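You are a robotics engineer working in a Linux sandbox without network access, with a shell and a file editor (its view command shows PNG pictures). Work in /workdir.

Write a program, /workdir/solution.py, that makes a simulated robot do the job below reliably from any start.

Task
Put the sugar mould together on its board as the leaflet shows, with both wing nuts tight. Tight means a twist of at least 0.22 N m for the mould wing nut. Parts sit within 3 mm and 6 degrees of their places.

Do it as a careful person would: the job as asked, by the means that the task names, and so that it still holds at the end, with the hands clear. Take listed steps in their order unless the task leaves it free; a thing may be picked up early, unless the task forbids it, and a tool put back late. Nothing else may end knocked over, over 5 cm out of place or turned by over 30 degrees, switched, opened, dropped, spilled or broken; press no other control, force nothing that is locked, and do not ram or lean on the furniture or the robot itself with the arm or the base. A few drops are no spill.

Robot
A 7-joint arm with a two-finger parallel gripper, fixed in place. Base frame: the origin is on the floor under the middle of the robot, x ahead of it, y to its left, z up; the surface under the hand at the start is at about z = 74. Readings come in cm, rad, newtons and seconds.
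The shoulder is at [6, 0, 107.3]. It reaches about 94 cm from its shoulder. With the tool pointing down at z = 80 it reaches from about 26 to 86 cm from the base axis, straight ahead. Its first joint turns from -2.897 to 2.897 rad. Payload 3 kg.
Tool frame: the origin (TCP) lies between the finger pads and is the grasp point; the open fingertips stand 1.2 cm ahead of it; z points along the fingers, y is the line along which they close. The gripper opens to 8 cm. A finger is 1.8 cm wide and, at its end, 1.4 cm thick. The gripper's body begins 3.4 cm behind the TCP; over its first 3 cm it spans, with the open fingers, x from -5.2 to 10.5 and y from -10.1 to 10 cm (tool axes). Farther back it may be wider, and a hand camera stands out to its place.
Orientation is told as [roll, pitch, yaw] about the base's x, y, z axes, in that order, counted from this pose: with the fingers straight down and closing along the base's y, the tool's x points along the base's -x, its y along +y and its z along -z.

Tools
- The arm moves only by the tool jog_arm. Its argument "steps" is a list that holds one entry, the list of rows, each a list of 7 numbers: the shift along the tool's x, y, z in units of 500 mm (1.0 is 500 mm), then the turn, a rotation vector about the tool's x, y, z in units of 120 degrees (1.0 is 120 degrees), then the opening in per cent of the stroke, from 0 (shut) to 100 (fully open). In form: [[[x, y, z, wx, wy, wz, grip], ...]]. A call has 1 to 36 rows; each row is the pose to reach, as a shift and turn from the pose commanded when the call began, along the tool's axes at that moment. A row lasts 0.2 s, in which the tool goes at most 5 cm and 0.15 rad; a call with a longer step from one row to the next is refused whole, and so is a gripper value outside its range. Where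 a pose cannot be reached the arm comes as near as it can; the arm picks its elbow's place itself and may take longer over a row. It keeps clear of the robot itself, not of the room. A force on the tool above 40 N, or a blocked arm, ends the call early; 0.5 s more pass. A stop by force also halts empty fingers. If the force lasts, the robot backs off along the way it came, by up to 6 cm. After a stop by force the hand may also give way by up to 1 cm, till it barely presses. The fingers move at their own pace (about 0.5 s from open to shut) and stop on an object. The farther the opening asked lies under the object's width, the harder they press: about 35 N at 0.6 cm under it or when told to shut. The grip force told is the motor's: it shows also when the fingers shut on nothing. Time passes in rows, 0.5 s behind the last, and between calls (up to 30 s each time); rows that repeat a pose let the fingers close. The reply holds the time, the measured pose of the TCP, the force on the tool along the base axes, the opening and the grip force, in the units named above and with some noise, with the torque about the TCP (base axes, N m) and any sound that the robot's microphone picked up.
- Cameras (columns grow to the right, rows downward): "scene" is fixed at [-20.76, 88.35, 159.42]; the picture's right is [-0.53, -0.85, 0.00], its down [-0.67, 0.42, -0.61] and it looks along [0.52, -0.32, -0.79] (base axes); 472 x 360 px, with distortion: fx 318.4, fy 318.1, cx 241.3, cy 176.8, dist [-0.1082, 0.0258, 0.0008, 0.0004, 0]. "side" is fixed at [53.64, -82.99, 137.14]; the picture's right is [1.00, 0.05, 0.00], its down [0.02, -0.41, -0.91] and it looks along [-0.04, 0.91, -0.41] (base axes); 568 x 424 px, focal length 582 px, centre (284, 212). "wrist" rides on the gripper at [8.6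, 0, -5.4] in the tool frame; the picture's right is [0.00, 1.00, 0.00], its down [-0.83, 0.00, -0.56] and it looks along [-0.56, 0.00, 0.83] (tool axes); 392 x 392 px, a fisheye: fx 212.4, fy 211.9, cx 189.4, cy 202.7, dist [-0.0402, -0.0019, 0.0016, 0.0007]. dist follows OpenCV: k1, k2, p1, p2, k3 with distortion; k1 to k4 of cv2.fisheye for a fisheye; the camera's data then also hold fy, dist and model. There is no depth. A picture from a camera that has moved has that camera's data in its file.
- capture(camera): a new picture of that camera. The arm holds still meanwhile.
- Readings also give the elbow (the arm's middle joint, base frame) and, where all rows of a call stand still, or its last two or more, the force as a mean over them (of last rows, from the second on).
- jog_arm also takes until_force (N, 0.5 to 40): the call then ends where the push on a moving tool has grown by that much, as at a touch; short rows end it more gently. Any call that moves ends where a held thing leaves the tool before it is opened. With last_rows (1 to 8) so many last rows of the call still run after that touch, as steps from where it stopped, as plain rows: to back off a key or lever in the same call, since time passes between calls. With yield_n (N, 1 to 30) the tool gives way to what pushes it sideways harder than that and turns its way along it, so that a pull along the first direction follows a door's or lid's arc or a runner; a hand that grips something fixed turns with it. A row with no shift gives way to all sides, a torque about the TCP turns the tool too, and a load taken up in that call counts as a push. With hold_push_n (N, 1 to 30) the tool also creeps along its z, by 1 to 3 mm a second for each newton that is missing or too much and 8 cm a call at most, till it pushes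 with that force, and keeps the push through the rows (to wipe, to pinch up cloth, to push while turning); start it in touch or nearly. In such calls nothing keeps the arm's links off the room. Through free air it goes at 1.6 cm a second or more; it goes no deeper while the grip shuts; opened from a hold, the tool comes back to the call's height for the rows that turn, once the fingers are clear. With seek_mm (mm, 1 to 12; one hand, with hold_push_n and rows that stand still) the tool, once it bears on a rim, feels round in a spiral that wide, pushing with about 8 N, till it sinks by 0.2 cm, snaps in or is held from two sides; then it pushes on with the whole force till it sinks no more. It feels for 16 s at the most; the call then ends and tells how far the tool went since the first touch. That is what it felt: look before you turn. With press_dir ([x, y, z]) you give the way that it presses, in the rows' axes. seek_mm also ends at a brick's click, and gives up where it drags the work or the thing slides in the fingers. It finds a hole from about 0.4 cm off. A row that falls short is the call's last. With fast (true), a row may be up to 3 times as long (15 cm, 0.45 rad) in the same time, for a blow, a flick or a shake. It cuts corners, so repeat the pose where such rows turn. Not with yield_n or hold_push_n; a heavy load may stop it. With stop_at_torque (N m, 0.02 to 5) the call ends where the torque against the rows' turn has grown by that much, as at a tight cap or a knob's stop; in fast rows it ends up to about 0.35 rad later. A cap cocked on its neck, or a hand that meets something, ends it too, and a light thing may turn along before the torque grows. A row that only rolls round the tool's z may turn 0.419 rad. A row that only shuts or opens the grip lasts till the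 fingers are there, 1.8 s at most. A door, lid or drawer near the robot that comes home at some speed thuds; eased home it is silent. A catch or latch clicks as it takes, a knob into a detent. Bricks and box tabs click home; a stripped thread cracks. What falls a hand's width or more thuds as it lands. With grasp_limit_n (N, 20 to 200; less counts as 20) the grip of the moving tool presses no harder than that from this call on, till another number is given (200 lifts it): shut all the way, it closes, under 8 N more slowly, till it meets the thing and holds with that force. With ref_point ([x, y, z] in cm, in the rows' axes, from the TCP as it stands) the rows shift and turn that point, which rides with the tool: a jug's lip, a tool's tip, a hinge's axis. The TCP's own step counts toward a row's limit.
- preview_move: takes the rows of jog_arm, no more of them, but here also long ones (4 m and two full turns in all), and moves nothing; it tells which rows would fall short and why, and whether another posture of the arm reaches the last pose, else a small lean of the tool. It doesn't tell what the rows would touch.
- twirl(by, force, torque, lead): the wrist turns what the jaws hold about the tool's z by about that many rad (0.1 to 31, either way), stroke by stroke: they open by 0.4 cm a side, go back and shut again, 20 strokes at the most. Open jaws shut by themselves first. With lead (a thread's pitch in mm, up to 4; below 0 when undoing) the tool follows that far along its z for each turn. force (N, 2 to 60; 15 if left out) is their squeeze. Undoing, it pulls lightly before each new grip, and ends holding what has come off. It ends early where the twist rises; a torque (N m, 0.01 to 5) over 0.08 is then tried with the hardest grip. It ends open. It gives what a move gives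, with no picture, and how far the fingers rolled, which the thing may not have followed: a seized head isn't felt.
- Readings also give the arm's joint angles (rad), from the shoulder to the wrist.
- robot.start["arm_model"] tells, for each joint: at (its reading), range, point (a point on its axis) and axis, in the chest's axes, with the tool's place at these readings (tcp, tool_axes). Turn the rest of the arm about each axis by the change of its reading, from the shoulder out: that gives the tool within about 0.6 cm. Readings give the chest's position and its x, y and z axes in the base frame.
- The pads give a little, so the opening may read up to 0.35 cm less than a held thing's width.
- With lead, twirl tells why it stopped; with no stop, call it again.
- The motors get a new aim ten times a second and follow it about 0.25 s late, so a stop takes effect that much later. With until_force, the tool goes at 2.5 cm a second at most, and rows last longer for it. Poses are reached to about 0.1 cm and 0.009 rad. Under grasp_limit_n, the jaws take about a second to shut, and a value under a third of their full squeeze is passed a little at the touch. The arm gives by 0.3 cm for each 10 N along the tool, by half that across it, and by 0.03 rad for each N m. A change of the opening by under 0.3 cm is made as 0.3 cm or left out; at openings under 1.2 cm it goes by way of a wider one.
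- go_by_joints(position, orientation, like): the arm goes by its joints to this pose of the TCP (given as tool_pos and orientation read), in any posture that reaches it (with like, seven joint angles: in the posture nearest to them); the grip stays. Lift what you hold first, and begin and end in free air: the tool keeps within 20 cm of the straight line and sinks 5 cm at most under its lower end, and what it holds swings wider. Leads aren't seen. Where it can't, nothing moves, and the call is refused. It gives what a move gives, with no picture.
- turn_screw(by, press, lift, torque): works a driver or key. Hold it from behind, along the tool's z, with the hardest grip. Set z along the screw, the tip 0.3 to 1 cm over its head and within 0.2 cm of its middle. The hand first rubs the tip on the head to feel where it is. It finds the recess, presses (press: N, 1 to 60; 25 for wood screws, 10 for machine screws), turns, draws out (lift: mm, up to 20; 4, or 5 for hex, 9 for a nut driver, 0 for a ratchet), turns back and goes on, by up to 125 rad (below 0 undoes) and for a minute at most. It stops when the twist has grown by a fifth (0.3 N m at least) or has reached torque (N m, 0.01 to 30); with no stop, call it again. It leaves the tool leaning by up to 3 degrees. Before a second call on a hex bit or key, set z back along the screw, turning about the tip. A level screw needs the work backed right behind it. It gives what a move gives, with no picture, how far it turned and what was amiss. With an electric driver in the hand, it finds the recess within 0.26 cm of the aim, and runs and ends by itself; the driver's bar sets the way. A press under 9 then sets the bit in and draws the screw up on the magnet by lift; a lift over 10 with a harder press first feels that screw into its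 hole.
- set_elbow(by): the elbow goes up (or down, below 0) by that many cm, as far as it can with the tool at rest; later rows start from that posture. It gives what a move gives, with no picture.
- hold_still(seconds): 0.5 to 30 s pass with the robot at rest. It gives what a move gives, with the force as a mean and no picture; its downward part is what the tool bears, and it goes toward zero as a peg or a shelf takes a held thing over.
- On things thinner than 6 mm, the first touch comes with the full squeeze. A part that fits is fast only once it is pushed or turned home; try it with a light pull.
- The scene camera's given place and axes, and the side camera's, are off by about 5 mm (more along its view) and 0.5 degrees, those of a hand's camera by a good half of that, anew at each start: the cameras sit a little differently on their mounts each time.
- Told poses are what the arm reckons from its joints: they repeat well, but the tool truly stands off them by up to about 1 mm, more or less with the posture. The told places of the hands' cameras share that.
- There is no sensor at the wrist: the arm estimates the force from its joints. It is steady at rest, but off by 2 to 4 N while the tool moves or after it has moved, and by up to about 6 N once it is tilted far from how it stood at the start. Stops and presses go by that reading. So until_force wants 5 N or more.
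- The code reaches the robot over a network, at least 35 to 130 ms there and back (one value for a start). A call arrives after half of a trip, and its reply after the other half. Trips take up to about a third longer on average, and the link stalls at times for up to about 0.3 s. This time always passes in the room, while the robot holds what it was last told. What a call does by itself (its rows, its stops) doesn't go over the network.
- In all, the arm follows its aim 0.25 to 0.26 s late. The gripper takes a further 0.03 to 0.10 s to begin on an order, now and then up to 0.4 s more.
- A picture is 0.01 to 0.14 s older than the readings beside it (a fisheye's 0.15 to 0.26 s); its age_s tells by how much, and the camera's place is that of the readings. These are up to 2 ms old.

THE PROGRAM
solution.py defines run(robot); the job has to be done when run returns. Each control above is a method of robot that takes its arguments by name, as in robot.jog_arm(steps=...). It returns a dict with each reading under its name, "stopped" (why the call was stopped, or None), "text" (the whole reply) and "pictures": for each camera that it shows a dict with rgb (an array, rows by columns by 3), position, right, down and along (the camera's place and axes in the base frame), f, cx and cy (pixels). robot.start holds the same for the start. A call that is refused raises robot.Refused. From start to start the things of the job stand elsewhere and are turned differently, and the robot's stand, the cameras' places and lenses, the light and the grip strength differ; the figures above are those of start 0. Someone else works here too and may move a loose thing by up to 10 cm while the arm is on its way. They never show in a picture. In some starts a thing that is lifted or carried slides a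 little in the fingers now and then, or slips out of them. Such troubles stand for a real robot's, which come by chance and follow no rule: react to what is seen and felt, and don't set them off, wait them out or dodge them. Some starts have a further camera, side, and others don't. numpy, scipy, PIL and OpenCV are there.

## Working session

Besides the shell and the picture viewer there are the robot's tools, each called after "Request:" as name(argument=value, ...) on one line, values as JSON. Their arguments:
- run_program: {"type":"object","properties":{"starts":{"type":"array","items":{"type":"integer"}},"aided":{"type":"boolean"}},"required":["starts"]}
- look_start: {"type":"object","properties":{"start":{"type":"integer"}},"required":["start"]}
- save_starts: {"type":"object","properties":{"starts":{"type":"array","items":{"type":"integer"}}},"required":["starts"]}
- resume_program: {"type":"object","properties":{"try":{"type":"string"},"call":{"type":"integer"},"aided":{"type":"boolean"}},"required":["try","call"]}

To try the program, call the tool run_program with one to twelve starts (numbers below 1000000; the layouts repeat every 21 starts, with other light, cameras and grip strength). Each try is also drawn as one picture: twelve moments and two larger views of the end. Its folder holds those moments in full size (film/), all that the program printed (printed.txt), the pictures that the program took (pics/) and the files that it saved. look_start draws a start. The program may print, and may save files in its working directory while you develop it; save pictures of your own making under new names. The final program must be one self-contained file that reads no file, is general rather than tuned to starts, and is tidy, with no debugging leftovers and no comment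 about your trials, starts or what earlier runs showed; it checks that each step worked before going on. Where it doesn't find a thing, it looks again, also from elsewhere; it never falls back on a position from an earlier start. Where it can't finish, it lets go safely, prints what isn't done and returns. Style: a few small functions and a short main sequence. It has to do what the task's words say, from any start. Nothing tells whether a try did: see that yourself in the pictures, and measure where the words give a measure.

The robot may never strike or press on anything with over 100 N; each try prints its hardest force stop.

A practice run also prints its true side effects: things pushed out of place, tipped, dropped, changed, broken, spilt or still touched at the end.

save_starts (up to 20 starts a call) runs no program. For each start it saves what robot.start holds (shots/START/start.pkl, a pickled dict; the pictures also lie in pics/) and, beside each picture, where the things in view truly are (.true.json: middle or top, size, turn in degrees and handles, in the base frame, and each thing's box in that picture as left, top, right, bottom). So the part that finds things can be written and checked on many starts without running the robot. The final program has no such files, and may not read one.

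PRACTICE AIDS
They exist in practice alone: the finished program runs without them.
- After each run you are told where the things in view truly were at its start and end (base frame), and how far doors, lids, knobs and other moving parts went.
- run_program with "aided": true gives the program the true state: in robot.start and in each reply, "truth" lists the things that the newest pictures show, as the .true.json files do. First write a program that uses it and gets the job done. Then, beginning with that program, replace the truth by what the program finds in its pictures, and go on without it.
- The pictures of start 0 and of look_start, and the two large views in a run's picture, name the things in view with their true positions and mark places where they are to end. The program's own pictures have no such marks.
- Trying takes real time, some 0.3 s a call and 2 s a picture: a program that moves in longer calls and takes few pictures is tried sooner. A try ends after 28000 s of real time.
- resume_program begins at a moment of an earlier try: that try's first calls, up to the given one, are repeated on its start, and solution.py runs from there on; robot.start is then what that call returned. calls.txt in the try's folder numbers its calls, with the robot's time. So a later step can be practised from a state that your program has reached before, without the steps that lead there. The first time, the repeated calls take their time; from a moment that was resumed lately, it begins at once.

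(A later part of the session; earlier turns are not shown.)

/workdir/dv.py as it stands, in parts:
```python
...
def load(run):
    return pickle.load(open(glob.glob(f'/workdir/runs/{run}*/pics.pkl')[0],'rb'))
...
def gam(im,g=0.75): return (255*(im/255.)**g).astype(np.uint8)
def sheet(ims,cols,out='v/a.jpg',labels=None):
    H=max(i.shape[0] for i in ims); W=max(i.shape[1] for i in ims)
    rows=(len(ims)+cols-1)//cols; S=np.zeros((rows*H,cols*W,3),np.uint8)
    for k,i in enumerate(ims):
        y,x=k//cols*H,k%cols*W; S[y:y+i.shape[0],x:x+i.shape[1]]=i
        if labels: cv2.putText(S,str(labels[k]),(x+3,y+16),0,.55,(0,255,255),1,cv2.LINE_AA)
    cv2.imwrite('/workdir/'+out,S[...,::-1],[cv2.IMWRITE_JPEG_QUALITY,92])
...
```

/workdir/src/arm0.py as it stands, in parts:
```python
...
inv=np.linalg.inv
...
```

Request:
run_program(starts=[0,1,2,7,8,10,12,16,17,18])

```text
start 0: the program ran to its end; ended at 43 s after 34 calls; force stops 0; side effects: none; picture: runs/007_start0/film.png
truly, at the start (base frame, cm): side rail middle [20.7, 67.2, 75.6], turned 42.0 degrees; end block middle [69.8, 49.8, 75.4], turned 30.0 degrees; long comb middle [5.1, 80.8, 75.4], turned -140.0 degrees; red clamp bar middle [21.5, 60.5, 75.0], turned -45.0 degrees; side rail middle [18.0, 71.8, 75.6], turned 45.0 degrees; end block middle [71.8, 7.6, 75.4], turned -29.0 degrees; long comb middle [15.4, 76.3, 75.8], turned 43.0 degrees; red clamp bar middle [29.0, 40.5, 75.0], turned 44.0 degrees; cross slat middle [53.5, 26.0, 75.8], turned -45.0 degrees; cross slat middle [56.4, 23.1, 75.8], turned -45.0 degrees; cross slat middle [59.2, 20.3, 75.8], turned -45.0 degrees; cross slat middle [62.0, 17.5, 75.8], turned -45.0 degrees; cross slat middle [64.8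, 14.6, 75.8], turned -45.0 degrees; yellow locking peg middle [52.4, 31.5, 74.7], turned -159.0 degrees; yellow locking peg middle [62.5, 43.0, 74.7], turned 118.0 degrees; yellow locking peg middle [81.5, 34.1, 74.7], turned 105.0 degrees
truly, at the end (base frame, cm): side rail middle [20.7, 67.2, 75.6], turned 42.0 degrees; end block middle [69.8, 49.8, 75.4], turned 30.0 degrees; long comb middle [5.1, 80.8, 75.4], turned -140.0 degrees; red clamp bar middle [21.5, 60.5, 75.0], turned -45.0 degrees; side rail middle [18.0, 71.8, 75.6], turned 45.0 degrees; end block middle [71.8, 7.6, 75.4], turned -29.0 degrees; long comb middle [15.4, 76.3, 75.8], turned 43.0 degrees; red clamp bar middle [29.0, 40.5, 75.0], turned 44.0 degrees; cross slat middle [53.5, 26.0, 75.8], turned -45.0 degrees; cross slat middle [56.4, 23.1, 75.8], turned -45.0 degrees; cross slat middle [59.2, 20.3, 75.8], turned -45.0 degrees; cross slat middle [62.0, 17.5, 75.8], turned -45.0 degrees; cross slat middle [64.8, 14.6, 75.8], turned -45.0 degrees; yellow locking peg middle [52.4, 31.5, 74.7], turned -159.0 degrees; yellow locking peg middle [62.5, 43.0, 74.7], turned 118.0 degrees; yellow locking peg middle [81.5, 34.1, 74.7], turned 105.0 degrees

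start 1: the program ran to its end; ended at 43 s after 34 calls; force stops 0; side effects: none; picture: runs/007_start1/film.png
truly, at the start (base frame, cm): side rail middle [10.9, 64.5, 75.6], turned 47.0 degrees; end block middle [74.3, 51.3, 75.4], turned -120.0 degrees; long comb middle [0.1, 76.3, 75.8], turned 30.0 degrees; red clamp bar middle [11.5, 45.3, 75.0], turned 39.0 degrees; side rail middle [8.1, 68.8, 75.6], turned 44.0 degrees; end block middle [55.5, 33.9, 75.4], turned -45.0 degrees; long comb middle [2.1, 72.8, 75.8], turned 30.0 degrees; red clamp bar middle [26.5, 28.6, 75.0], turned -143.0 degrees; cross slat middle [42.9, 22.4, 75.8], turned -45.0 degrees; cross slat middle [66.5, 7.3, 75.4], turned 164.0 degrees; cross slat middle [48.6, 16.8, 75.8], turned -45.0 degrees; cross slat middle [51.4, 13.9, 75.8], turned -45.0 degrees; cross slat middle [43.2, 29.2, 75.4], turned -34.0 degrees; yellow locking peg middle [43.7, 6.7, 74.7], turned 48.0 degrees; yellow locking peg middle [63.6, 48.5, 74.7], turned 133.0 degrees; yellow locking peg middle [77.7, 16.2, 74.7], turned -14.0 degrees
truly, at the end (base frame, cm): side rail middle [10.9, 64.5, 75.6], turned 47.0 degrees; end block middle [74.3, 51.3, 75.4], turned -120.0 degrees; long comb middle [0.1, 76.3, 75.8], turned 30.0 degrees; red clamp bar middle [11.5, 45.3, 75.0], turned 39.0 degrees; side rail middle [8.1, 68.8, 75.6], turned 44.0 degrees; end block middle [55.5, 33.9, 75.4], turned -45.0 degrees; long comb middle [2.1, 72.8, 75.8], turned 30.0 degrees; red clamp bar middle [26.5, 28.6, 75.0], turned -143.0 degrees; cross slat middle [42.9, 22.4, 75.8], turned -45.0 degrees; cross slat middle [66.5, 7.3, 75.4], turned 164.0 degrees; cross slat middle [48.6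, 16.8, 75.8], turned -45.0 degrees; cross slat middle [51.4, 13.9, 75.8], turned -45.0 degrees; cross slat middle [43.2, 29.2, 75.4], turned -34.0 degrees; yellow locking peg middle [43.7, 6.7, 74.7], turned 48.0 degrees; yellow locking peg middle [63.6, 48.5, 74.7], turned 133.0 degrees; yellow locking peg middle [77.7, 16.2, 74.7], turned -14.0 degrees

start 2: the program ran to its end; ended at 46 s after 34 calls; force stops 0; side effects: none; picture: runs/007_start2/film.png
truly, at the start (base frame, cm): side rail middle [56.9, 33.8, 75.6], turned -3.0 degrees; end block middle [53.8, -8.6, 75.4], turned -91.0 degrees; long comb middle [48.6, 52.1, 75.8], turned 3.0 degrees; red clamp bar middle [35.7, 25.3, 75.0], turned -12.0 degrees; side rail middle [47.2, 41.6, 75.6], turned -6.0 degrees; end block middle [63.5, -16.8, 75.4], turned -89.0 degrees; long comb middle [46.6, 64.1, 75.4], turned -2.0 degrees; red clamp bar middle [37.6, -0.4, 75.0], turned -1.0 degrees; cross slat middle [41.3, -14.8, 75.8], turned -85.0 degrees; cross slat middle [30.7, -8.2, 75.4], turned -176.0 degrees; cross slat middle [42.0, -22.8, 75.8], turned -85.0 degrees; cross slat middle [42.3, -26.8, 75.8], turned -85.0 degrees; cross slat middle [82.5, -31.7, 75.4], turned -159.0 degrees; yellow locking peg middle [68.2, -0.7, 74.7], turned -174.0 degrees; yellow locking peg middle [42.0, -42.8, 74.7], turned 80.0 degrees; yellow locking peg middle [33.2, -34.8, 74.7], turned 14.0 degrees
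truly, at the end (base frame, cm): side rail middle [56.9, 33.8, 75.6], turned -3.0 degrees; end block middle [53.8, -8.6, 75.4], turned -91.0 degrees; long comb middle [48.6, 52.1, 75.8], turned 3.0 degrees; red clamp bar middle [35.7, 25.3, 75.0], turned -12.0 degrees; side rail middle [47.2, 41.6, 75.6], turned -6.0 degrees; end block middle [63.5, -16.8, 75.4], turned -89.0 degrees; long comb middle [46.6, 64.1, 75.4], turned -2.0 degrees; red clamp bar middle [37.6, -0.4, 75.0], turned -1.0 degrees; cross slat middle [41.3, -14.8, 75.8], turned -85.0 degrees; cross slat middle [30.7, -8.2, 75.4], turned -176.0 degrees; cross slat middle [42.0, -22.8, 75.8], turned -85.0 degrees; cross slat middle [42.3, -26.8, 75.8], turned -85.0 degrees; cross slat middle [82.5, -31.7, 75.4], turned -159.0 degrees; yellow locking peg middle [68.2, -0.7, 74.7], turned -174.0 degrees; yellow locking peg middle [42.0, -42.8, 74.7], turned 80.0 degrees; yellow locking peg middle [33.2, -34.8, 74.7], turned 14.0 degrees

start 7: the program ran to its end; ended at 46 s after 34 calls; force stops 0; side effects: none; picture: runs/007_start7/film.png
truly, at the start (base frame, cm): side rail middle [52.4, 48.0, 75.6], turned -5.0 degrees; end block middle [70.5, -0.4, 75.4], turned -7.0 degrees; long comb middle [57.4, 66.1, 75.4], turned -177.0 degrees; red clamp bar middle [34.9, 32.9, 75.0], turned -14.0 degrees; side rail middle [55.0, 71.2, 75.6], turned -3.0 degrees; end block middle [69.6, -24.4, 75.4], turned 116.0 degrees; long comb middle [51.4, 55.4, 75.4], turned -178.0 degrees; red clamp bar middle [34.2, 11.3, 75.0], turned -4.0 degrees; cross slat middle [41.0, -3.3, 75.8], turned -92.0 degrees; cross slat middle [40.8, -7.3, 75.8], turned -92.0 degrees; cross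 slat middle [47.4, 1.8, 75.4], turned 84.0 degrees; cross slat middle [47.1, -30.2, 75.4], turned -176.0 degrees; cross slat middle [40.5, -19.3, 75.8], turned -92.0 degrees; yellow locking peg middle [56.8, -25.7, 74.7], turned 59.0 degrees; yellow locking peg middle [63.0, -10.7, 74.7], turned 92.0 degrees; yellow locking peg middle [74.0, -15.6, 74.7], turned 47.0 degrees
truly, at the end (base frame, cm): side rail middle [52.4, 48.0, 75.6], turned -5.0 degrees; end block middle [70.5, -0.4, 75.4], turned -7.0 degrees; long comb middle [57.4, 66.1, 75.4], turned -177.0 degrees; red clamp bar middle [34.9, 32.9, 75.0], turned -14.0 degrees; side rail middle [55.0, 71.2, 75.6], turned -3.0 degrees; end block middle [69.6, -24.4, 75.4], turned 116.0 degrees; long comb middle [51.4, 55.4, 75.4], turned -178.0 degrees; red clamp bar middle [34.2, 11.3, 75.0], turned -4.0 degrees; cross slat middle [41.0, -3.3, 75.8], turned -92.0 degrees; cross slat middle [40.8, -7.3, 75.8], turned -92.0 degrees; cross slat middle [47.4, 1.8, 75.4], turned 84.0 degrees; cross slat middle [47.1, -30.2, 75.4], turned -176.0 degrees; cross slat middle [40.5, -19.3, 75.8], turned -92.0 degrees; yellow locking peg middle [56.8, -25.7, 74.7], turned 59.0 degrees; yellow locking peg middle [63.0, -10.7, 74.7], turned 92.0 degrees; yellow locking peg middle [74.0, -15.6, 74.7], turned 47.0 degrees

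start 8: the program ran to its end; ended at 45 s after 34 calls; force stops 0; side effects: none; picture: runs/007_start8/film.png
truly, at the start (base frame, cm): side rail middle [7.9, 61.6, 75.6], turned 44.0 degrees; end block middle [49.7, 30.9, 75.4], turned 87.0 degrees; long comb middle [-2.8, 70.2, 75.8], turned 48.0 degrees; red clamp bar middle [7.0, 40.8, 75.0], turned 48.0 degrees; side rail middle [4.4, 64.6, 75.6], turned 45.0 degrees; end block middle [68.7, 30.0, 75.4], turned 154.0 degrees; long comb middle [0.0, 81.9, 75.4], turned 52.0 degrees; red clamp bar middle [24.9, 24.4, 75.0], turned 39.0 degrees; cross slat middle [39.4, 18.9, 75.8], turned -45.0 degrees; cross slat middle [42.2, 16.1, 75.8], turned -45.0 degrees; cross slat middle [39.3, 4.1, 75.4], turned 45.0 degrees; cross slat middle [62.2, 0.2, 75.4], turned -22.0 degrees; cross slat middle [50.7, 7.6, 75.8], turned -45.0 degrees; yellow locking peg middle [58.8, 8.2, 74.7], turned -140.0 degrees; yellow locking peg middle [50.8, 48.6, 74.7], turned 109.0 degrees; yellow locking peg middle [70.5, 17.5, 74.7], turned 90.0 degrees
truly, at the end (base frame, cm): side rail middle [7.9, 61.6, 75.6], turned 44.0 degrees; end block middle [49.7, 30.9, 75.4], turned 87.0 degrees; long comb middle [-2.8, 70.2, 75.8], turned 48.0 degrees; red clamp bar middle [7.0, 40.8, 75.0], turned 48.0 degrees; side rail middle [4.4, 64.6, 75.6], turned 45.0 degrees; end block middle [68.7, 30.0, 75.4], turned 154.0 degrees; long comb middle [0.0, 81.9, 75.4], turned 52.0 degrees; red clamp bar middle [24.9, 24.4, 75.0], turned 39.0 degrees; cross slat middle [39.4, 18.9, 75.8], turned -45.0 degrees; cross slat middle [42.2, 16.1, 75.8], turned -45.0 degrees; cross slat middle [39.3, 4.1, 75.4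], turned 45.0 degrees; cross slat middle [62.2, 0.2, 75.4], turned -22.0 degrees; cross slat middle [50.7, 7.6, 75.8], turned -45.0 degrees; yellow locking peg middle [58.8, 8.2, 74.7], turned -140.0 degrees; yellow locking peg middle [50.8, 48.6, 74.7], turned 109.0 degrees; yellow locking peg middle [70.5, 17.5, 74.7], turned 90.0 degrees

start 10: the program ran to its end; ended at 45 s after 34 calls; force stops 0; side effects: none; picture: runs/007_start10/film.png
truly, at the start (base frame, cm): side rail middle [65.2, 31.7, 75.6], turned -1.0 degrees; end block middle [81.9, -14.4, 75.4], turned -100.0 degrees; long comb middle [64.0, 47.2, 75.8], turned -1.0 degrees; red clamp bar middle [50.9, 17.9, 75.0], turned 1.0 degrees; side rail middle [61.6, 36.1, 75.6], turned 1.0 degrees; end block middle [82.4, -41.9, 75.4], turned -142.0 degrees; long comb middle [61.5, 54.7, 75.4], turned 175.0 degrees; red clamp bar middle [50.0, -4.5, 75.0], turned 0.0 degrees; cross slat middle [56.2, -19.5, 75.8], turned -90.0 degrees; cross slat middle [56.2, -23.5, 75.8], turned -90.0 degrees; cross slat middle [63.2, -46.0, 75.4], turned 63.0 degrees; cross slat middle [56.2, -31.5, 75.8], turned -90.0 degrees; cross slat middle [91.6, -22.8, 75.4], turned -96.0 degrees; yellow locking peg middle [45.6, -17.7, 74.7], turned -133.0 degrees; yellow locking peg middle [54.5, -12.5, 74.7], turned 27.0 degrees; yellow locking peg middle [45.7, -32.9, 74.7], turned 175.0 degrees
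truly, at the end (base frame, cm): side rail middle [65.2, 31.7, 75.6], turned -1.0 degrees; end block middle [81.9, -14.4, 75.4], turned -100.0 degrees; long comb middle [64.0, 47.2, 75.8], turned -1.0 degrees; red clamp bar middle [50.9, 17.9, 75.0], turned 1.0 degrees; side rail middle [61.6, 36.1, 75.6], turned 1.0 degrees; end block middle [82.4, -41.9, 75.4], turned -142.0 degrees; long comb middle [61.5, 54.7, 75.4], turned 175.0 degrees; red clamp bar middle [50.0, -4.5, 75.0], turned 0.0 degrees; cross slat middle [56.2, -19.5, 75.8], turned -90.0 degrees; cross slat middle [56.2, -23.5, 75.8], turned -90.0 degrees; cross slat middle [63.2, -46.0, 75.4], turned 63.0 degrees; cross slat middle [56.2, -31.5, 75.8], turned -90.0 degrees; cross slat middle [91.6, -22.8, 75.4], turned -96.0 degrees; yellow locking peg middle [45.6, -17.7, 74.7], turned -133.0 degrees; yellow locking peg middle [54.5, -12.5, 74.7], turned 27.0 degrees; yellow locking peg middle [45.7, -32.9, 74.7], turned 175.0 degrees

start 12: the program ran to its end; ended at 48 s after 34 calls; force stops 0; side effects: none; picture: runs/007_start12/film.png
truly, at the start (base frame, cm): side rail middle [22.1, 63.6, 75.6], turned 43.0 degrees; end block middle [42.7, 61.4, 75.4], turned 63.0 degrees; long comb middle [-3.7, 73.7, 75.4], turned -136.0 degrees; red clamp bar middle [17.2, 42.4, 75.0], turned 45.0 degrees; side rail middle [13.7, 63.3, 75.6], turned 43.0 degrees; end block middle [75.8, 11.5, 75.4], turned -64.0 degrees; long comb middle [13.3, 74.5, 75.8], turned 35.0 degrees; red clamp bar middle [31.3, 26.0, 75.0], turned 49.0 degrees; cross slat middle [46.5, 18.9, 75.8], turned -45.0 degrees; cross slat middle [57.0, 34.2, 75.4], turned -57.0 degrees; cross slat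 middle [52.1, 13.2, 75.8], turned -45.0 degrees; cross slat middle [54.9, 10.4, 75.8], turned -45.0 degrees; cross slat middle [64.2, -3.6, 75.4], turned -70.0 degrees; yellow locking peg middle [44.2, 10.1, 74.7], turned -35.0 degrees; yellow locking peg middle [46.0, 25.9, 74.7], turned 62.0 degrees; yellow locking peg middle [79.8, 42.6, 74.7], turned 81.0 degrees
truly, at the end (base frame, cm): side rail middle [22.1, 63.6, 75.6], turned 43.0 degrees; end block middle [42.7, 61.4, 75.4], turned 63.0 degrees; long comb middle [-3.7, 73.7, 75.4], turned -136.0 degrees; red clamp bar middle [17.2, 42.4, 75.0], turned 45.0 degrees; side rail middle [13.7, 63.3, 75.6], turned 43.0 degrees; end block middle [75.8, 11.5, 75.4], turned -64.0 degrees; long comb middle [13.3, 74.5, 75.8], turned 35.0 degrees; red clamp bar middle [31.3, 26.0, 75.0], turned 49.0 degrees; cross slat middle [46.5, 18.9, 75.8], turned -45.0 degrees; cross slat middle [57.0, 34.2, 75.4], turned -57.0 degrees; cross slat middle [52.1, 13.2, 75.8], turned -45.0 degrees; cross slat middle [54.9, 10.4, 75.8], turned -45.0 degrees; cross slat middle [64.2, -3.6, 75.4], turned -70.0 degrees; yellow locking peg middle [44.2, 10.1, 74.7], turned -35.0 degrees; yellow locking peg middle [46.0, 25.9, 74.7], turned 62.0 degrees; yellow locking peg middle [79.8, 42.6, 74.7], turned 81.0 degrees

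start 16: the program ran to its end; ended at 47 s after 34 calls; force stops 0; side effects: none; picture: runs/007_start16/film.png
truly, at the start (base frame, cm): side rail middle [40.0, 65.1, 75.6], turned -46.0 degrees; end block middle [61.0, 46.4, 75.4], turned 55.0 degrees; long comb middle [-5.3, 77.4, 75.4], turned 11.0 degrees; red clamp bar middle [14.6, 45.6, 75.0], turned 46.0 degrees; side rail middle [12.7, 64.5, 75.6], turned 46.0 degrees; end block middle [63.4, 1.5, 75.4], turned 132.0 degrees; long comb middle [10.7, 70.6, 75.8], turned 50.0 degrees; red clamp bar middle [31.7, 25.7, 75.0], turned 58.0 degrees; cross slat middle [46.5, 18.9, 75.8], turned -45.0 degrees; cross slat middle [50.0, 28.9, 75.4], turned 120.0 degrees; cross slat middle [52.1, 13.2, 75.8], turned -45.0 degrees; cross slat middle [54.9, 10.4, 75.8], turned -45.0 degrees; cross slat middle [57.8, 7.6, 75.8], turned -45.0 degrees; yellow locking peg middle [61.3, 28.8, 74.7], turned -73.0 degrees; yellow locking peg middle [56.4, 24.3, 74.7], turned -139.0 degrees; yellow locking peg middle [75.4, 29.5, 74.7], turned 26.0 degrees
truly, at the end (base frame, cm): side rail middle [40.0, 65.1, 75.6], turned -46.0 degrees; end block middle [61.0, 46.4, 75.4], turned 55.0 degrees; long comb middle [-5.3, 77.4, 75.4], turned 11.0 degrees; red clamp bar middle [14.6, 45.6, 75.0], turned 46.0 degrees; side rail middle [12.7, 64.5, 75.6], turned 46.0 degrees; end block middle [63.4, 1.5, 75.4], turned 132.0 degrees; long comb middle [10.7, 70.6, 75.8], turned 50.0 degrees; red clamp bar middle [31.7, 25.7, 75.0], turned 58.0 degrees; cross slat middle [46.5, 18.9, 75.8], turned -45.0 degrees; cross slat middle [50.0, 28.9, 75.4], turned 120.0 degrees; cross slat middle [52.1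, 13.2, 75.8], turned -45.0 degrees; cross slat middle [54.9, 10.4, 75.8], turned -45.0 degrees; cross slat middle [57.8, 7.6, 75.8], turned -45.0 degrees; yellow locking peg middle [61.3, 28.8, 74.7], turned -73.0 degrees; yellow locking peg middle [56.4, 24.3, 74.7], turned -139.0 degrees; yellow locking peg middle [75.4, 29.5, 74.7], turned 26.0 degrees

start 17: the program ran to its end; ended at 44 s after 34 calls; force stops 0; side effects: none; picture: runs/007_start17/film.png
truly, at the start (base frame, cm): side rail middle [54.0, 37.1, 75.6], turned 0.0 degrees; end block middle [58.1, -9.7, 75.4], turned -90.0 degrees; long comb middle [60.0, 64.0, 75.4], turned 160.0 degrees; red clamp bar middle [33.9, 20.0, 75.0], turned 0.0 degrees; side rail middle [52.3, 41.4, 75.6], turned 0.0 degrees; end block middle [69.0, 1.6, 75.4], turned -24.0 degrees; long comb middle [46.3, 47.7, 75.8], turned -6.0 degrees; red clamp bar middle [36.9, -1.6, 75.0], turned 176.0 degrees; cross slat middle [41.2, -14.5, 75.8], turned -90.0 degrees; cross slat middle [67.1, -38.1, 75.4], turned -37.0 degrees; cross slat middle [30.2, 6.1, 75.4], turned -2.0 degrees; cross slat middle [41.2, -26.5, 75.8], turned -90.0 degrees; cross slat middle [45.9, -36.8, 75.4], turned -99.0 degrees; yellow locking peg middle [70.1, -19.9, 74.7], turned 161.0 degrees; yellow locking peg middle [58.7, -35.6, 74.7], turned 126.0 degrees; yellow locking peg middle [43.3, -44.8, 74.7], turned -123.0 degrees
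truly, at the end (base frame, cm): side rail middle [54.0, 37.1, 75.6], turned 0.0 degrees; end block middle [58.1, -9.7, 75.4], turned -90.0 degrees; long comb middle [60.0, 64.0, 75.4], turned 160.0 degrees; red clamp bar middle [33.9, 20.0, 75.0], turned 0.0 degrees; side rail middle [52.3, 41.4, 75.6], turned 0.0 degrees; end block middle [69.0, 1.6, 75.4], turned -24.0 degrees; long comb middle [46.3, 47.7, 75.8], turned -6.0 degrees; red clamp bar middle [36.9, -1.6, 75.0], turned 176.0 degrees; cross slat middle [41.2, -14.5, 75.8], turned -90.0 degrees; cross slat middle [67.1, -38.1, 75.4], turned -37.0 degrees; cross slat middle [30.2, 6.1, 75.4], turned -2.0 degrees; cross slat middle [41.2, -26.5, 75.8], turned -90.0 degrees; cross slat middle [45.9, -36.8, 75.4], turned -99.0 degrees; yellow locking peg middle [70.1, -19.9, 74.7], turned 161.0 degrees; yellow locking peg middle [58.7, -35.6, 74.7], turned 126.0 degrees; yellow locking peg middle [43.3, -44.8, 74.7], turned -123.0 degrees

start 18: the program ran to its end; ended at 46 s after 34 calls; force stops 0; side effects: none; picture: runs/007_start18/film.png
truly, at the start (base frame, cm): side rail middle [20.2, 63.0, 75.6], turned 35.0 degrees; end block middle [58.5, 36.8, 75.4], turned -45.0 degrees; long comb middle [0.5, 82.0, 75.4], turned 50.0 degrees; red clamp bar middle [14.7, 40.6, 75.0], turned 43.0 degrees; side rail middle [14.1, 68.6, 75.6], turned 46.0 degrees; end block middle [59.3, 30.9, 75.4], turned -40.0 degrees; long comb middle [7.1, 68.4, 75.8], turned 45.0 degrees; red clamp bar middle [31.5, 26.0, 75.0], turned 50.0 degrees; cross slat middle [46.5, 18.9, 75.8], turned -45.0 degrees; cross slat middle [67.9, 5.5, 75.4], turned -32.0 degrees; cross slat middle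 [52.1, 13.2, 75.8], turned -45.0 degrees; cross slat middle [81.2, 47.5, 75.4], turned -155.0 degrees; cross slat middle [60.0, -3.8, 75.4], turned 65.0 degrees; yellow locking peg middle [72.8, 40.2, 74.7], turned 101.0 degrees; yellow locking peg middle [64.6, 28.6, 74.7], turned 128.0 degrees; yellow locking peg middle [58.5, 22.7, 74.7], turned 121.0 degrees
truly, at the end (base frame, cm): side rail middle [20.2, 63.0, 75.6], turned 35.0 degrees; end block middle [58.5, 36.8, 75.4], turned -45.0 degrees; long comb middle [0.5, 82.0, 75.4], turned 50.0 degrees; red clamp bar middle [14.7, 40.6, 75.0], turned 43.0 degrees; side rail middle [14.1, 68.6, 75.6], turned 46.0 degrees; end block middle [59.3, 30.9, 75.4], turned -40.0 degrees; long comb middle [7.1, 68.4, 75.8], turned 45.0 degrees; red clamp bar middle [31.5, 26.0, 75.0], turned 50.0 degrees; cross slat middle [46.5, 18.9, 75.8], turned -45.0 degrees; cross slat middle [67.9, 5.5, 75.4], turned -32.0 degrees; cross slat middle [52.1, 13.2, 75.8], turned -45.0 degrees; cross slat middle [81.2, 47.5, 75.4], turned -155.0 degrees; cross slat middle [60.0, -3.8, 75.4], turned 65.0 degrees; yellow locking peg middle [72.8, 40.2, 74.7], turned 101.0 degrees; yellow locking peg middle [64.6, 28.6, 74.7], turned 128.0 degrees; yellow locking peg middle [58.5, 22.7, 74.7], turned 121.0 degrees
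```

```bash
cd /workdir
cat > src/p0_head.py <<'E'
"""Assembles the sugar mould: rails, pegs, end blocks, slats, combs, clamp bars, wing nuts.

Lengths are in cm and angles in rad. A pose is a 4 x 4 matrix in the base frame.
"""
import itertools

import cv2
import numpy as np
from numpy.linalg import inv, norm
from scipy import ndimage
from scipy.spatial import ConvexHull, cKDTree
from scipy.spatial.transform import Rotation

PI = np.pi
TABLE = 74.0
SHOULDER = np.array([6.0, 0.0, 107.3])
FINGERS_DOWN = np.diag([-1.0, 1.0, -1.0, 1.0])


# ---------------------------------------------------------------- poses

def pose(place=(0, 0, 0), axes=np.eye(3)):
    T = np.eye(4)
    T[:3, :3], T[:3, 3] = axes, place
    return T


def shift(x=0.0, y=0.0, z=0.0):
    return pose((x, y, z))


def turn(axis, angle):
    return pose(axes=Rotation.from_euler(axis, angle).as_matrix())


def nudge(six):
    """The pose given by a shift and a rotation vector."""
    return pose(six[:3], cv2.Rodrigues(np.array(six[3:], float))[0])


def gap(A, B):
    """The shift and rotation vector that lead from pose A to pose B, in A's axes."""
    D = inv(A) @ B
    return np.r_[D[:3, 3], Rotation.from_matrix(D[:3, :3]).as_rotvec()]


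def apply(T, points):
    return np.asarray(points) @ T[:3, :3].T + T[:3, 3]


def flat(x, y, yaw=0.0, z=TABLE):
    return shift(x, y, z) @ turn("z", yaw)


def wrap(angle):
    return (angle + PI) % (2 * PI) - PI


def unit(v):
    return v / (norm(v, axis=-1, keepdims=True) + 1e-12)
E
cat > src/p1_shapes.py <<'E'


# ---------------------------------------------------------------- shapes

def box(xs, ys, zs):
    return np.array(list(itertools.product(xs, ys, zs)), float)


def lathe(*rings, x=0.0, y=0.0):
    """A round piece about the z axis; each ring is (radius, height)."""
    a = np.arange(24) * PI / 12
    return np.vstack([np.c_[x + r * np.cos(a), y + r * np.sin(a), np.full(24, z)] for r, z in rings])


def lands(half, notches):
    """What is left of the span -half..half between the notches (middle, width)."""
    cuts = sorted([-half, half] + [m + s * w / 2 for m, w in notches for s in (-1, 1)])
    return list(zip(cuts[::2], cuts[1::2]))


def both(half):
    return -half, half


class Shape:
    """A union of convex pieces, with points sampled along its edges and the rims of its holes."""

    def __init__(self, pieces, holes=(), step=0.25):
        hulls = [ConvexHull(p) for p in pieces]
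        self.faces = [np.unique(h.equations.round(6) + 0.0, axis=0) for h in hulls]
        self.corners = np.vstack(pieces)
        self.low, self.high = self.corners.min(0), self.corners.max(0)
        rows = np.vstack([self.edges(h, step) for h in hulls] + [self.rim(*h) for h in holes])
        p, a, b = rows[:, :3], rows[:, 6:9], rows[:, 9:]
        buried = self.holds(p + 0.02 * a - 0.01 * b) | self.holds(p + 0.02 * b - 0.01 * a) | self.holds(p + 0.02 * (a + b))
        self.points, self.tangents, self.face_a, self.face_b = np.hsplit(rows[~buried], 4)

    @staticmethod
    def edges(hull, step):
        rows = []
        for i, neighbours in enumerate(hull.neighbors):
            for k, j in enumerate(neighbours):
                a, b = hull.equations[i, :3], hull.equations[j, :3]
                if j > i and a @ b < 0.9999:
                    p, q = hull.points[np.delete(hull.simplices[i], k)]
                    n = max(1, round(norm(q - p) / step))
                    rows += [np.r_[p + (q - p) * (m + 0.5) / n, unit(q - p), a, b] for m in range(n)]
        return np.array(rows)

    @staticmethod
    def rim(x, y, z, radius):
        out = np.array([(np.cos(a), np.sin(a), 0) for a in np.arange(16) * PI / 8])
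        up = np.tile([0.0, 0.0, 1.0], (16, 1))
        return np.c_[[x, y, z + 0.015] + radius * out, np.cross(up, out), up, -out]

    def holds(self, points):
        return np.any([(points @ f[:, :3].T + f[:, 3]).max(1) < 0 for f in self.faces], axis=0)

    def hides(self, eye, points):
        """Which of the points lie behind this shape, as seen from the eye."""
        hidden = np.zeros(len(points), bool)
        for f in self.faces:
            start, slope = f[:, :3] @ eye + f[:, 3], (points - eye) @ f[:, :3].T + 1e-12
            cross = -start / slope
            hidden |= np.where(slope < 0, cross, 0).max(1, initial=0) < np.where(slope > 0, cross, 1).min(1, initial=1)
        return hidden

    def distance(self, points):
        """The distance of each point from the shape (about; below zero inside)."""
        return np.min([(points @ f[:, :3].T + f[:, 3]).max(1) for f in self.faces], axis=0)


def hand_pieces(opening):
    """The gripper's convex pieces in the tool frame: two fingers, body, boxes, flange."""
    pieces = []
    for s in (-1, 1):
        def slab(y0, y1, z):
            return box(both(1.0), (s * (opening / 2 + y0), s * (opening / 2 + y1)), [z])
        pieces += [np.vstack([slab(0, 1.45, 1.15), slab(0, 1.45, -0.85)]),
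                   np.vstack([slab(0.8, 1.5, -0.85), slab(1.7, 2.6, -2.5)]),
                   np.vstack([slab(0.9, 2.6, -2.5), slab(0.9, 2.6, -3.6)])]
    body = np.vstack([box(both(x), both(10.3), [z]) for x, z in ((1.9, -3.4), (2.6, -5.5), (3.2, -11.5))])
    return pieces + [body, box((-5.3, -2.6), both(2.5), (-8.6, -4.6)), box((7.9, 11.1), both(1.5), (-8.6, -5.1)),
                     lathe((4.6, -11.0), (4.6, -24.0))]


DECK, GROOVE = 2.4, 2.0                       # heights of the board's top and of its grooves' floor
RAIL_Y, STUD_X, PEG_X, COMB_Y = 7.9, 13.4, 6.3, 2.4
SLAT_XS = (-8.4, -4.2, 0.0, 4.2, 8.4)
SLOT = 0.95
STUD_TOP = 7.7

BOARD = Shape([box(both(17.1), both(10.5), (0, GROOVE))]
              + [box(both(17.1), ys, (GROOVE, DECK)) for ys in lands(10.5, [(y, 2.35) for y in both(RAIL_Y)])]
              + [box((s * 15.68, s * 17.1), (y - 1.175, y + 1.175), (GROOVE, DECK)) for s in (-1, 1) for y in both(RAIL_Y)],
              [(x, y, GROOVE, 0.5) for x in both(PEG_X) for y in both(RAIL_Y)], step=0.4)
RAIL = Shape([box(both(15.6), (-1.1, 0.5), (0, 3.2))]
             + [box(xs, (0.5, 1.1), (0, 3.2))
                for xs in lands(15.6, [(x, SLOT) for x in SLAT_XS] + [(x, 2.55) for x in both(STUD_X)])],
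             [(x, 0, 3.2, 0.5) for x in both(PEG_X)])
BLOCK = Shape([box(both(7.35), (-1.2, 0.6), (0, 2.8))]
              + [box(xs, (0.6, 1.2), (0, 2.8)) for xs in lands(7.35, [(x, SLOT) for x in both(COMB_Y)])],
              [(0, 0, 2.8, 0.55)])
SLAT = Shape([box(both(7.35), both(0.4), (0, 1.4))]
             + [box(xs, both(0.4), (1.4, 2.8)) for xs in lands(7.35, [(x, SLOT) for x in both(COMB_Y)])])
COMB = Shape([box(both(12.8), both(0.4), (1.4, 2.8))]
             + [box(xs, both(0.4), (0, 1.4)) for xs in lands(12.8, [(x, SLOT) for x in SLAT_XS])])
BAR = Shape([box(both(9.9), both(1.3), (0.8, 2.0))] + [box((s * 9.1, s * 9.9), both(1.3), (0, 0.8)) for s in (-1, 1)],
            [(0, 0, 2.0, 0.5)])
PEG = Shape([lathe((0.9, 0), (0.9, 1.6)), lathe((0.45, 0), (0.45, -4.0), (0.3, -4.4))], step=0.15)
WING = np.array([(0.7, 0.2), (1.7, 0.7), (2.2, 1.6), (2.1, 2.1), (1.5, 2.3), (0.7, 1.2)])
NUT = Shape([lathe((0.8, 0), (0.8, 1.2))]
            + [np.array([(s * x, y, z) for x, z in WING for y in both(0.15)]) for s in (-1, 1)], step=0.15)
E
cat > src/p2_fit.py <<'E'


# ---------------------------------------------------------------- pictures and fitting

class View:
    """One picture with its camera. For the wrist camera, mount corrects the told camera pose."""

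    def __init__(self, picture, tool=None, opening=8.0, mount=np.eye(4)):
        self.rgb = picture["rgb"].astype(np.float32)
        self.told = pose(picture["position"], np.c_[picture["right"], picture["down"], picture["along"]])
        self.focal = np.array([picture["f"], picture.get("fy", picture["f"])])
        self.centre = np.array([picture["cx"], picture["cy"]])
        self.dist = np.r_[picture.get("dist", []), np.zeros(5)]
        self.fisheye = picture.get("model") == "fisheye"
        self.tool, self.mount = tool, mount
        self.hand = None if tool is None else Shape(hand_pieces(opening)[:7], step=50)

    @property
    def camera(self):
        return self.told @ self.mount

    def pixels(self, seen):
        """Pixel positions of points given in the camera's axes."""
        k, r = self.dist, np.hypot(seen[..., 0], seen[..., 1]) + 1e-9
        if self.fisheye:
            a = np.arctan2(r, seen[..., 2])
            bent = a * (1 + np.polyval([k[3], k[2], k[1], k[0], 0], a * a))
        else:
            a = np.minimum(r / np.maximum(seen[..., 2], 1e-3), 1.5)
            bent = a * (1 + np.polyval([k[4], k[1], k[0], 0], a * a))
        return self.centre + self.focal * seen[..., :2] * (bent / r)[..., None]

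    def project(self, points):
        return self.pixels(apply(inv(self.camera), points))

    def sample(self, px, image=None, how=cv2.INTER_LINEAR):
        return cv2.remap(self.rgb if image is None else image, px.astype(np.float32), None, how)

    def shows(self, points):
        """Which points (base frame) lie inside the picture and not behind the gripper."""
        px = self.project(points)
        inside = ((px > 4) & (px < np.array(self.rgb.shape[1::-1]) - 5)).all(1)
        if self.fisheye:
            inside &= norm(px - self.centre, axis=1) < 0.93 * self.focal[0]
        if self.hand:
            to_tool = inv(self.tool)
            inside &= ~self.hand.hides(apply(to_tool, self.camera[:3, 3]), apply(to_tool, points))
        return inside


def outline(view, shape, T, others):
    """Indices of the shape's edge points that the view shows clearly, if the shape lies at T."""
    eye = apply(inv(T), view.camera[:3, 3])
    sight = unit(eye - shape.points)
    a, b = (sight * shape.face_a).sum(1), (sight * shape.face_b).sum(1)
    sharp = (shape.face_a * shape.face_b).sum(1) < 0.6
    index = np.flatnonzero((a * b < 0) | (sharp & (a > 0)))
    lifted = shape.points[index] + 0.02 * (shape.face_a[index] + shape.face_b[index])
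    world = apply(T, lifted)
    clear = ~shape.hides(eye, lifted) & view.shows(world)
    for other, U in others:
        clear &= ~other.hides(apply(inv(U), view.camera[:3, 3]), apply(inv(U), world))
    return index[clear]


def find_edges(view, shape, T, index, reach):
    """Looks across each edge for the sharpest change of colour within reach (cm).

    Gives the edge points, the picture's normals there, the pixels found and the contrast.
    """
    world = apply(T, shape.points[index])
    px = view.project(world)
    along = unit(view.project(apply(T, shape.points[index] + 0.02 * shape.tangents[index])) - px)
    across = along[:, ::-1] * [1, -1]
    span = np.clip(reach * view.focal[0] / norm(world - view.camera[:3, 3], axis=1), 1.6, 16)
    pairs = cKDTree(px).query_pairs(6, output_type="ndarray")
    i, j = np.r_[pairs, pairs[:, ::-1]].T
    apart = abs(((px[j] - px[i]) * across[i]).sum(1))
    crowded = (apart > 0.5) & (apart < 2.2) & (abs((along[i] * along[j]).sum(1)) > 0.97)
    steps = np.arange(-np.ceil(span.max()) - 2, np.ceil(span.max()) + 2.1, 0.5)
    line = px[:, None] + steps[:, None] * across[:, None]
    profile = sum(view.sample(line + s * along[:, None], how=cv2.INTER_CUBIC) for s in (-0.8, 0, 0.8)) / 3
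    slope = ndimage.gaussian_filter1d(profile, 1.2, axis=1, order=1) * 2
    slope = np.sqrt((slope ** 2).sum(2) + 3 * ((slope - slope.mean(2, keepdims=True)) ** 2).sum(2))
    slope /= profile.mean((1, 2))[:, None] + 15
    peak = (slope >= np.roll(slope, 1, 1)) & (slope > np.roll(slope, -1, 1)) & (abs(steps) <= span[:, None])
    merit = np.sqrt(slope) * peak * np.exp(-0.7 * (steps / span[:, None]) ** 2)
    best, rows = merit.argmax(1).clip(1, len(steps) - 2), np.arange(len(px))
    left, top, right = (slope[rows, best + d] for d in (-1, 0, 1))
    offset = steps[best] + 0.25 * ((left - right) / (left - 2 * top + right - 1e-9)).clip(-1, 1)
    contrast = top * (merit.max(1) > 0)
    contrast[i[crowded]] *= 0.2
    return shape.points[index], across, px + offset[:, None] * across, contrast


def fit(shape, T, views, spread, reaches=(0.3, 0.15, 0.06), others=(), mount_spread=None):
    """Moves the shape from pose T till its edges lie on those in the views.

    spread is how far each of the six freedoms (shape's axes) may be off. With mount_spread the wrist camera's
    mount is fitted too. Gives the pose, the share of edges that agree, and how uncertain the pose still is.
    """
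    spread = np.r_[spread, np.zeros(6) if mount_spread is None else mount_spread]
    free, state, mount = np.flatnonzero(spread), np.zeros(12), views[0].mount
    share, doubt = 0.0, spread.copy()

    def misses(state):
        placed, moved = T @ nudge(state[:6]), nudge(state[6:])
        return np.concatenate([((v.pixels(apply(inv(v.camera @ moved) @ placed, p)) - px) * n).sum(1)
                               for v, (p, n, px, _) in found])

    for reach in reaches:
        placed, found = T @ nudge(state[:6]), []
        for view in views:
            view.mount, kept = view.mount @ nudge(state[6:]), view.mount
            index = outline(view, shape, placed, others)
            if len(index) > 5:
                found.append((view, find_edges(view, shape, placed, index, reach)))
            view.mount = kept
        if not found:
            return T, 0.0, spread[:6]
        contrast = np.concatenate([f[3] for _, f in found])
        trust = np.clip(contrast / 0.25, 0, 1) ** 2
        for _ in range(4):
            miss = misses(state)
            J = np.array([misses(state + 1e-4 * np.eye(12)[k]) - miss for k in free]).T / 1e-4
            scale = max(0.3, 1.2 * np.sqrt(np.median(miss[trust > 0.1] ** 2))) if (trust > 0.1).any() else 1.0
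            weight = trust / (1 + (miss / (1.5 * scale)) ** 2) ** 2 / (3 * scale) ** 2
            H = J.T @ (J * weight[:, None]) + np.diag(spread[free] ** -2.0)
            state[free] -= np.linalg.solve(H, J.T @ (weight * miss) + state[free] / spread[free] ** 2)
        doubt[free] = np.sqrt(np.diag(inv(H)))
        share = np.mean((abs(misses(state)) < 0.7) & (contrast > 0.05))
    if mount_spread is not None:
        for view in views:
            view.mount = mount @ nudge(state[6:])
    return T @ nudge(state[:6]), share, doubt[:6]
E
cat > d2.py <<'E'
import pickle,glob,json,time,os,sys
for f in sorted(glob.glob('/workdir/src/p[0-9]*.py')): exec(compile(open(f).read(),f,'exec'))
np.set_printoptions(precision=3,suppress=True,linewidth=200)
from dv import sheet,gam,truth,load
def views(P,mount=np.eye(4)):
    out=[]
    for p in P:
        tool=p.get('tool')
        if tool is None: tool=pose(p['tool_pos'],Rotation.from_euler('xyz',p['orientation']).as_matrix())@FINGERS_DOWN
        v=View(p,tool,p.get('width',8.0),mount); v.name=p['name']; v.pic=p; out.append(v)
    return out
def crop(v,c,w,n=500,h=None,items=(),g=.7):
    h=h or w; C=v.camera; c=np.asarray(c,float); d=unit(c-C[:3,3]); r=-C[:3,0]; r=unit(r-d*(r@d)); dn=np.cross(d,r); m=int(n*h/w)
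    A,B=np.meshgrid(np.linspace(-w/2,w/2,n),np.linspace(-h/2,h/2,m))
    im=gam(v.sample(v.project(c+A[...,None]*r+B[...,None]*dn),how=cv2.INTER_CUBIC).clip(0,255),g)
    for sh,T in items:
        q=apply(T,sh.points[outline(v,sh,T,[])])-C[:3,3]; q=q*(norm(c-C[:3,3])/(q@d))[:,None]
        for x,y in zip((q@r/w+.5)*(n-1),(q@dn/h+.5)*(m-1)):
            if abs(x)<5000 and abs(y)<5000: cv2.circle(im,(int(x*16),int(y*16)),14,(0,255,255),-1,cv2.LINE_AA,4)
    return im
def six(T): return np.r_[T[:3,3],Rotation.from_matrix(T[:3,:3]).as_euler('xyz')]
E
python3 - <<'E'
from d2 import *
for s in (0,1,2,7,8,10,12,16,17,18):
    P=load(f'007_start{s}/'[:-1]+'/.'); V=views([p for p in P if p['name']=='cal']); t=time.time()
    T,sh,d=fit(BOARD,P[0]['B'],V,[1,1,.01,.001,.001,.05],(1.2,.8,.4))
    T,sh,d=fit(BOARD,T,V,[1,1,.3,.002,.002,.05],(.5,.3,.15,.06,.06),mount_spread=[.3,.3,.3,.01,.01,.01])
    print(s,six(T),'%.2f'%sh,gap(np.eye(4),V[0].mount)*[1,1,1,57,57,57],'%.1f'%(time.time()-t))
E
```

```text
Traceback (most recent call last):
  File "<stdin>", line 3, in <module>
  File "/workdir/dv.py", line 5, in load
    return pickle.load(open(glob.glob(f'/workdir/runs/{run}*/pics.pkl')[0],'rb'))
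                            ~~~~~~~~~~~~~~~~~~~~~~~~~~~~~~~~~~~~~~~~~~~^^^
IndexError: list index out of range
```

```bash
cd /workdir; sed -i "s#    return pickle.load(open(glob.glob(f'/workdir/runs/{run}\*/pics.pkl')\[0\],'rb'))#    return pickle.load(open((glob.glob(f'/workdir/runs/{run}/pics.pkl')+glob.glob(f'/workdir/runs/{run}*/pics.pkl'))[0],'rb'))#" dv.py
python3 - <<'E'
from d2 import *
for s in (0,1,2,7,8,10,12,16,17,18):
    P=load(f'007_start{s}'); V=views([p for p in P if p['name']=='cal']); t=time.time()
    T,sh,d=fit(BOARD,P[0]['B'],V,[1,1,.01,.001,.001,.05],(1.2,.8,.4))
    T,sh,d=fit(BOARD,T,V,[1,1,.3,.002,.002,.05],(.5,.3,.15,.06,.06),mount_spread=[.3,.3,.3,.01,.01,.01])
    print(s,six(T),'%.2f'%sh,gap(np.eye(4),V[0].mount)*[1,1,1,57,57,57],'%.1f'%(time.time()-t))
sheet([crop(v,T[:3,3]+[0,0,2],44,640,32,[(BOARD,T)]) for v in V[:4]],2)
E
```

```text
0 [42.032 51.939 73.94  -0.    -0.    -0.786] 0.93 [-0.07  -0.135  0.277  0.022 -0.176  0.143] 0.5
1 [31.443 48.468 73.948  0.001 -0.001 -0.787] 0.91 [-0.197  0.257 -0.343 -0.022 -0.272 -0.061] 0.5
2 [51.544 11.975 74.029 -0.002 -0.004 -1.569] 0.91 [ 0.182  0.015 -0.309 -0.245 -0.032  0.074] 0.5
7 [51.554 22.001 74.055  0.001 -0.001 -1.575] 0.91 [-0.109 -0.018 -0.239 -0.236 -0.013 -0.046] 0.5
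8 [27.042 45.851 74.029  0.    -0.001 -0.786] 0.76 [ 0.018  0.014 -0.199 -0.072 -0.275 -0.058] 0.5
10 [66.556  6.848 74.003  0.002 -0.002 -1.573] 0.93 [-0.098  0.187  0.419  0.107 -0.294 -0.076] 0.5
12 [34.88  44.999 74.085  0.    -0.001 -0.791] 0.89 [ 0.079 -0.033 -0.158  0.032 -0.145  0.271] 0.5
16 [34.993 44.987 74.038  0.002 -0.001 -0.789] 0.92 [-0.061  0.202 -0.014 -0.243 -0.017  0.012] 0.5
17 [51.452 12.042 73.982 -0.001 -0.003 -1.571] 0.92 [-0.099 -0.019 -0.204 -0.085 -0.192  0.074] 0.4
18 [34.988 44.863 74.081 -0.    -0.002 -0.792] 0.86 [-0.122 -0.303  0.318  0.32  -0.389  0.217] 0.5
```

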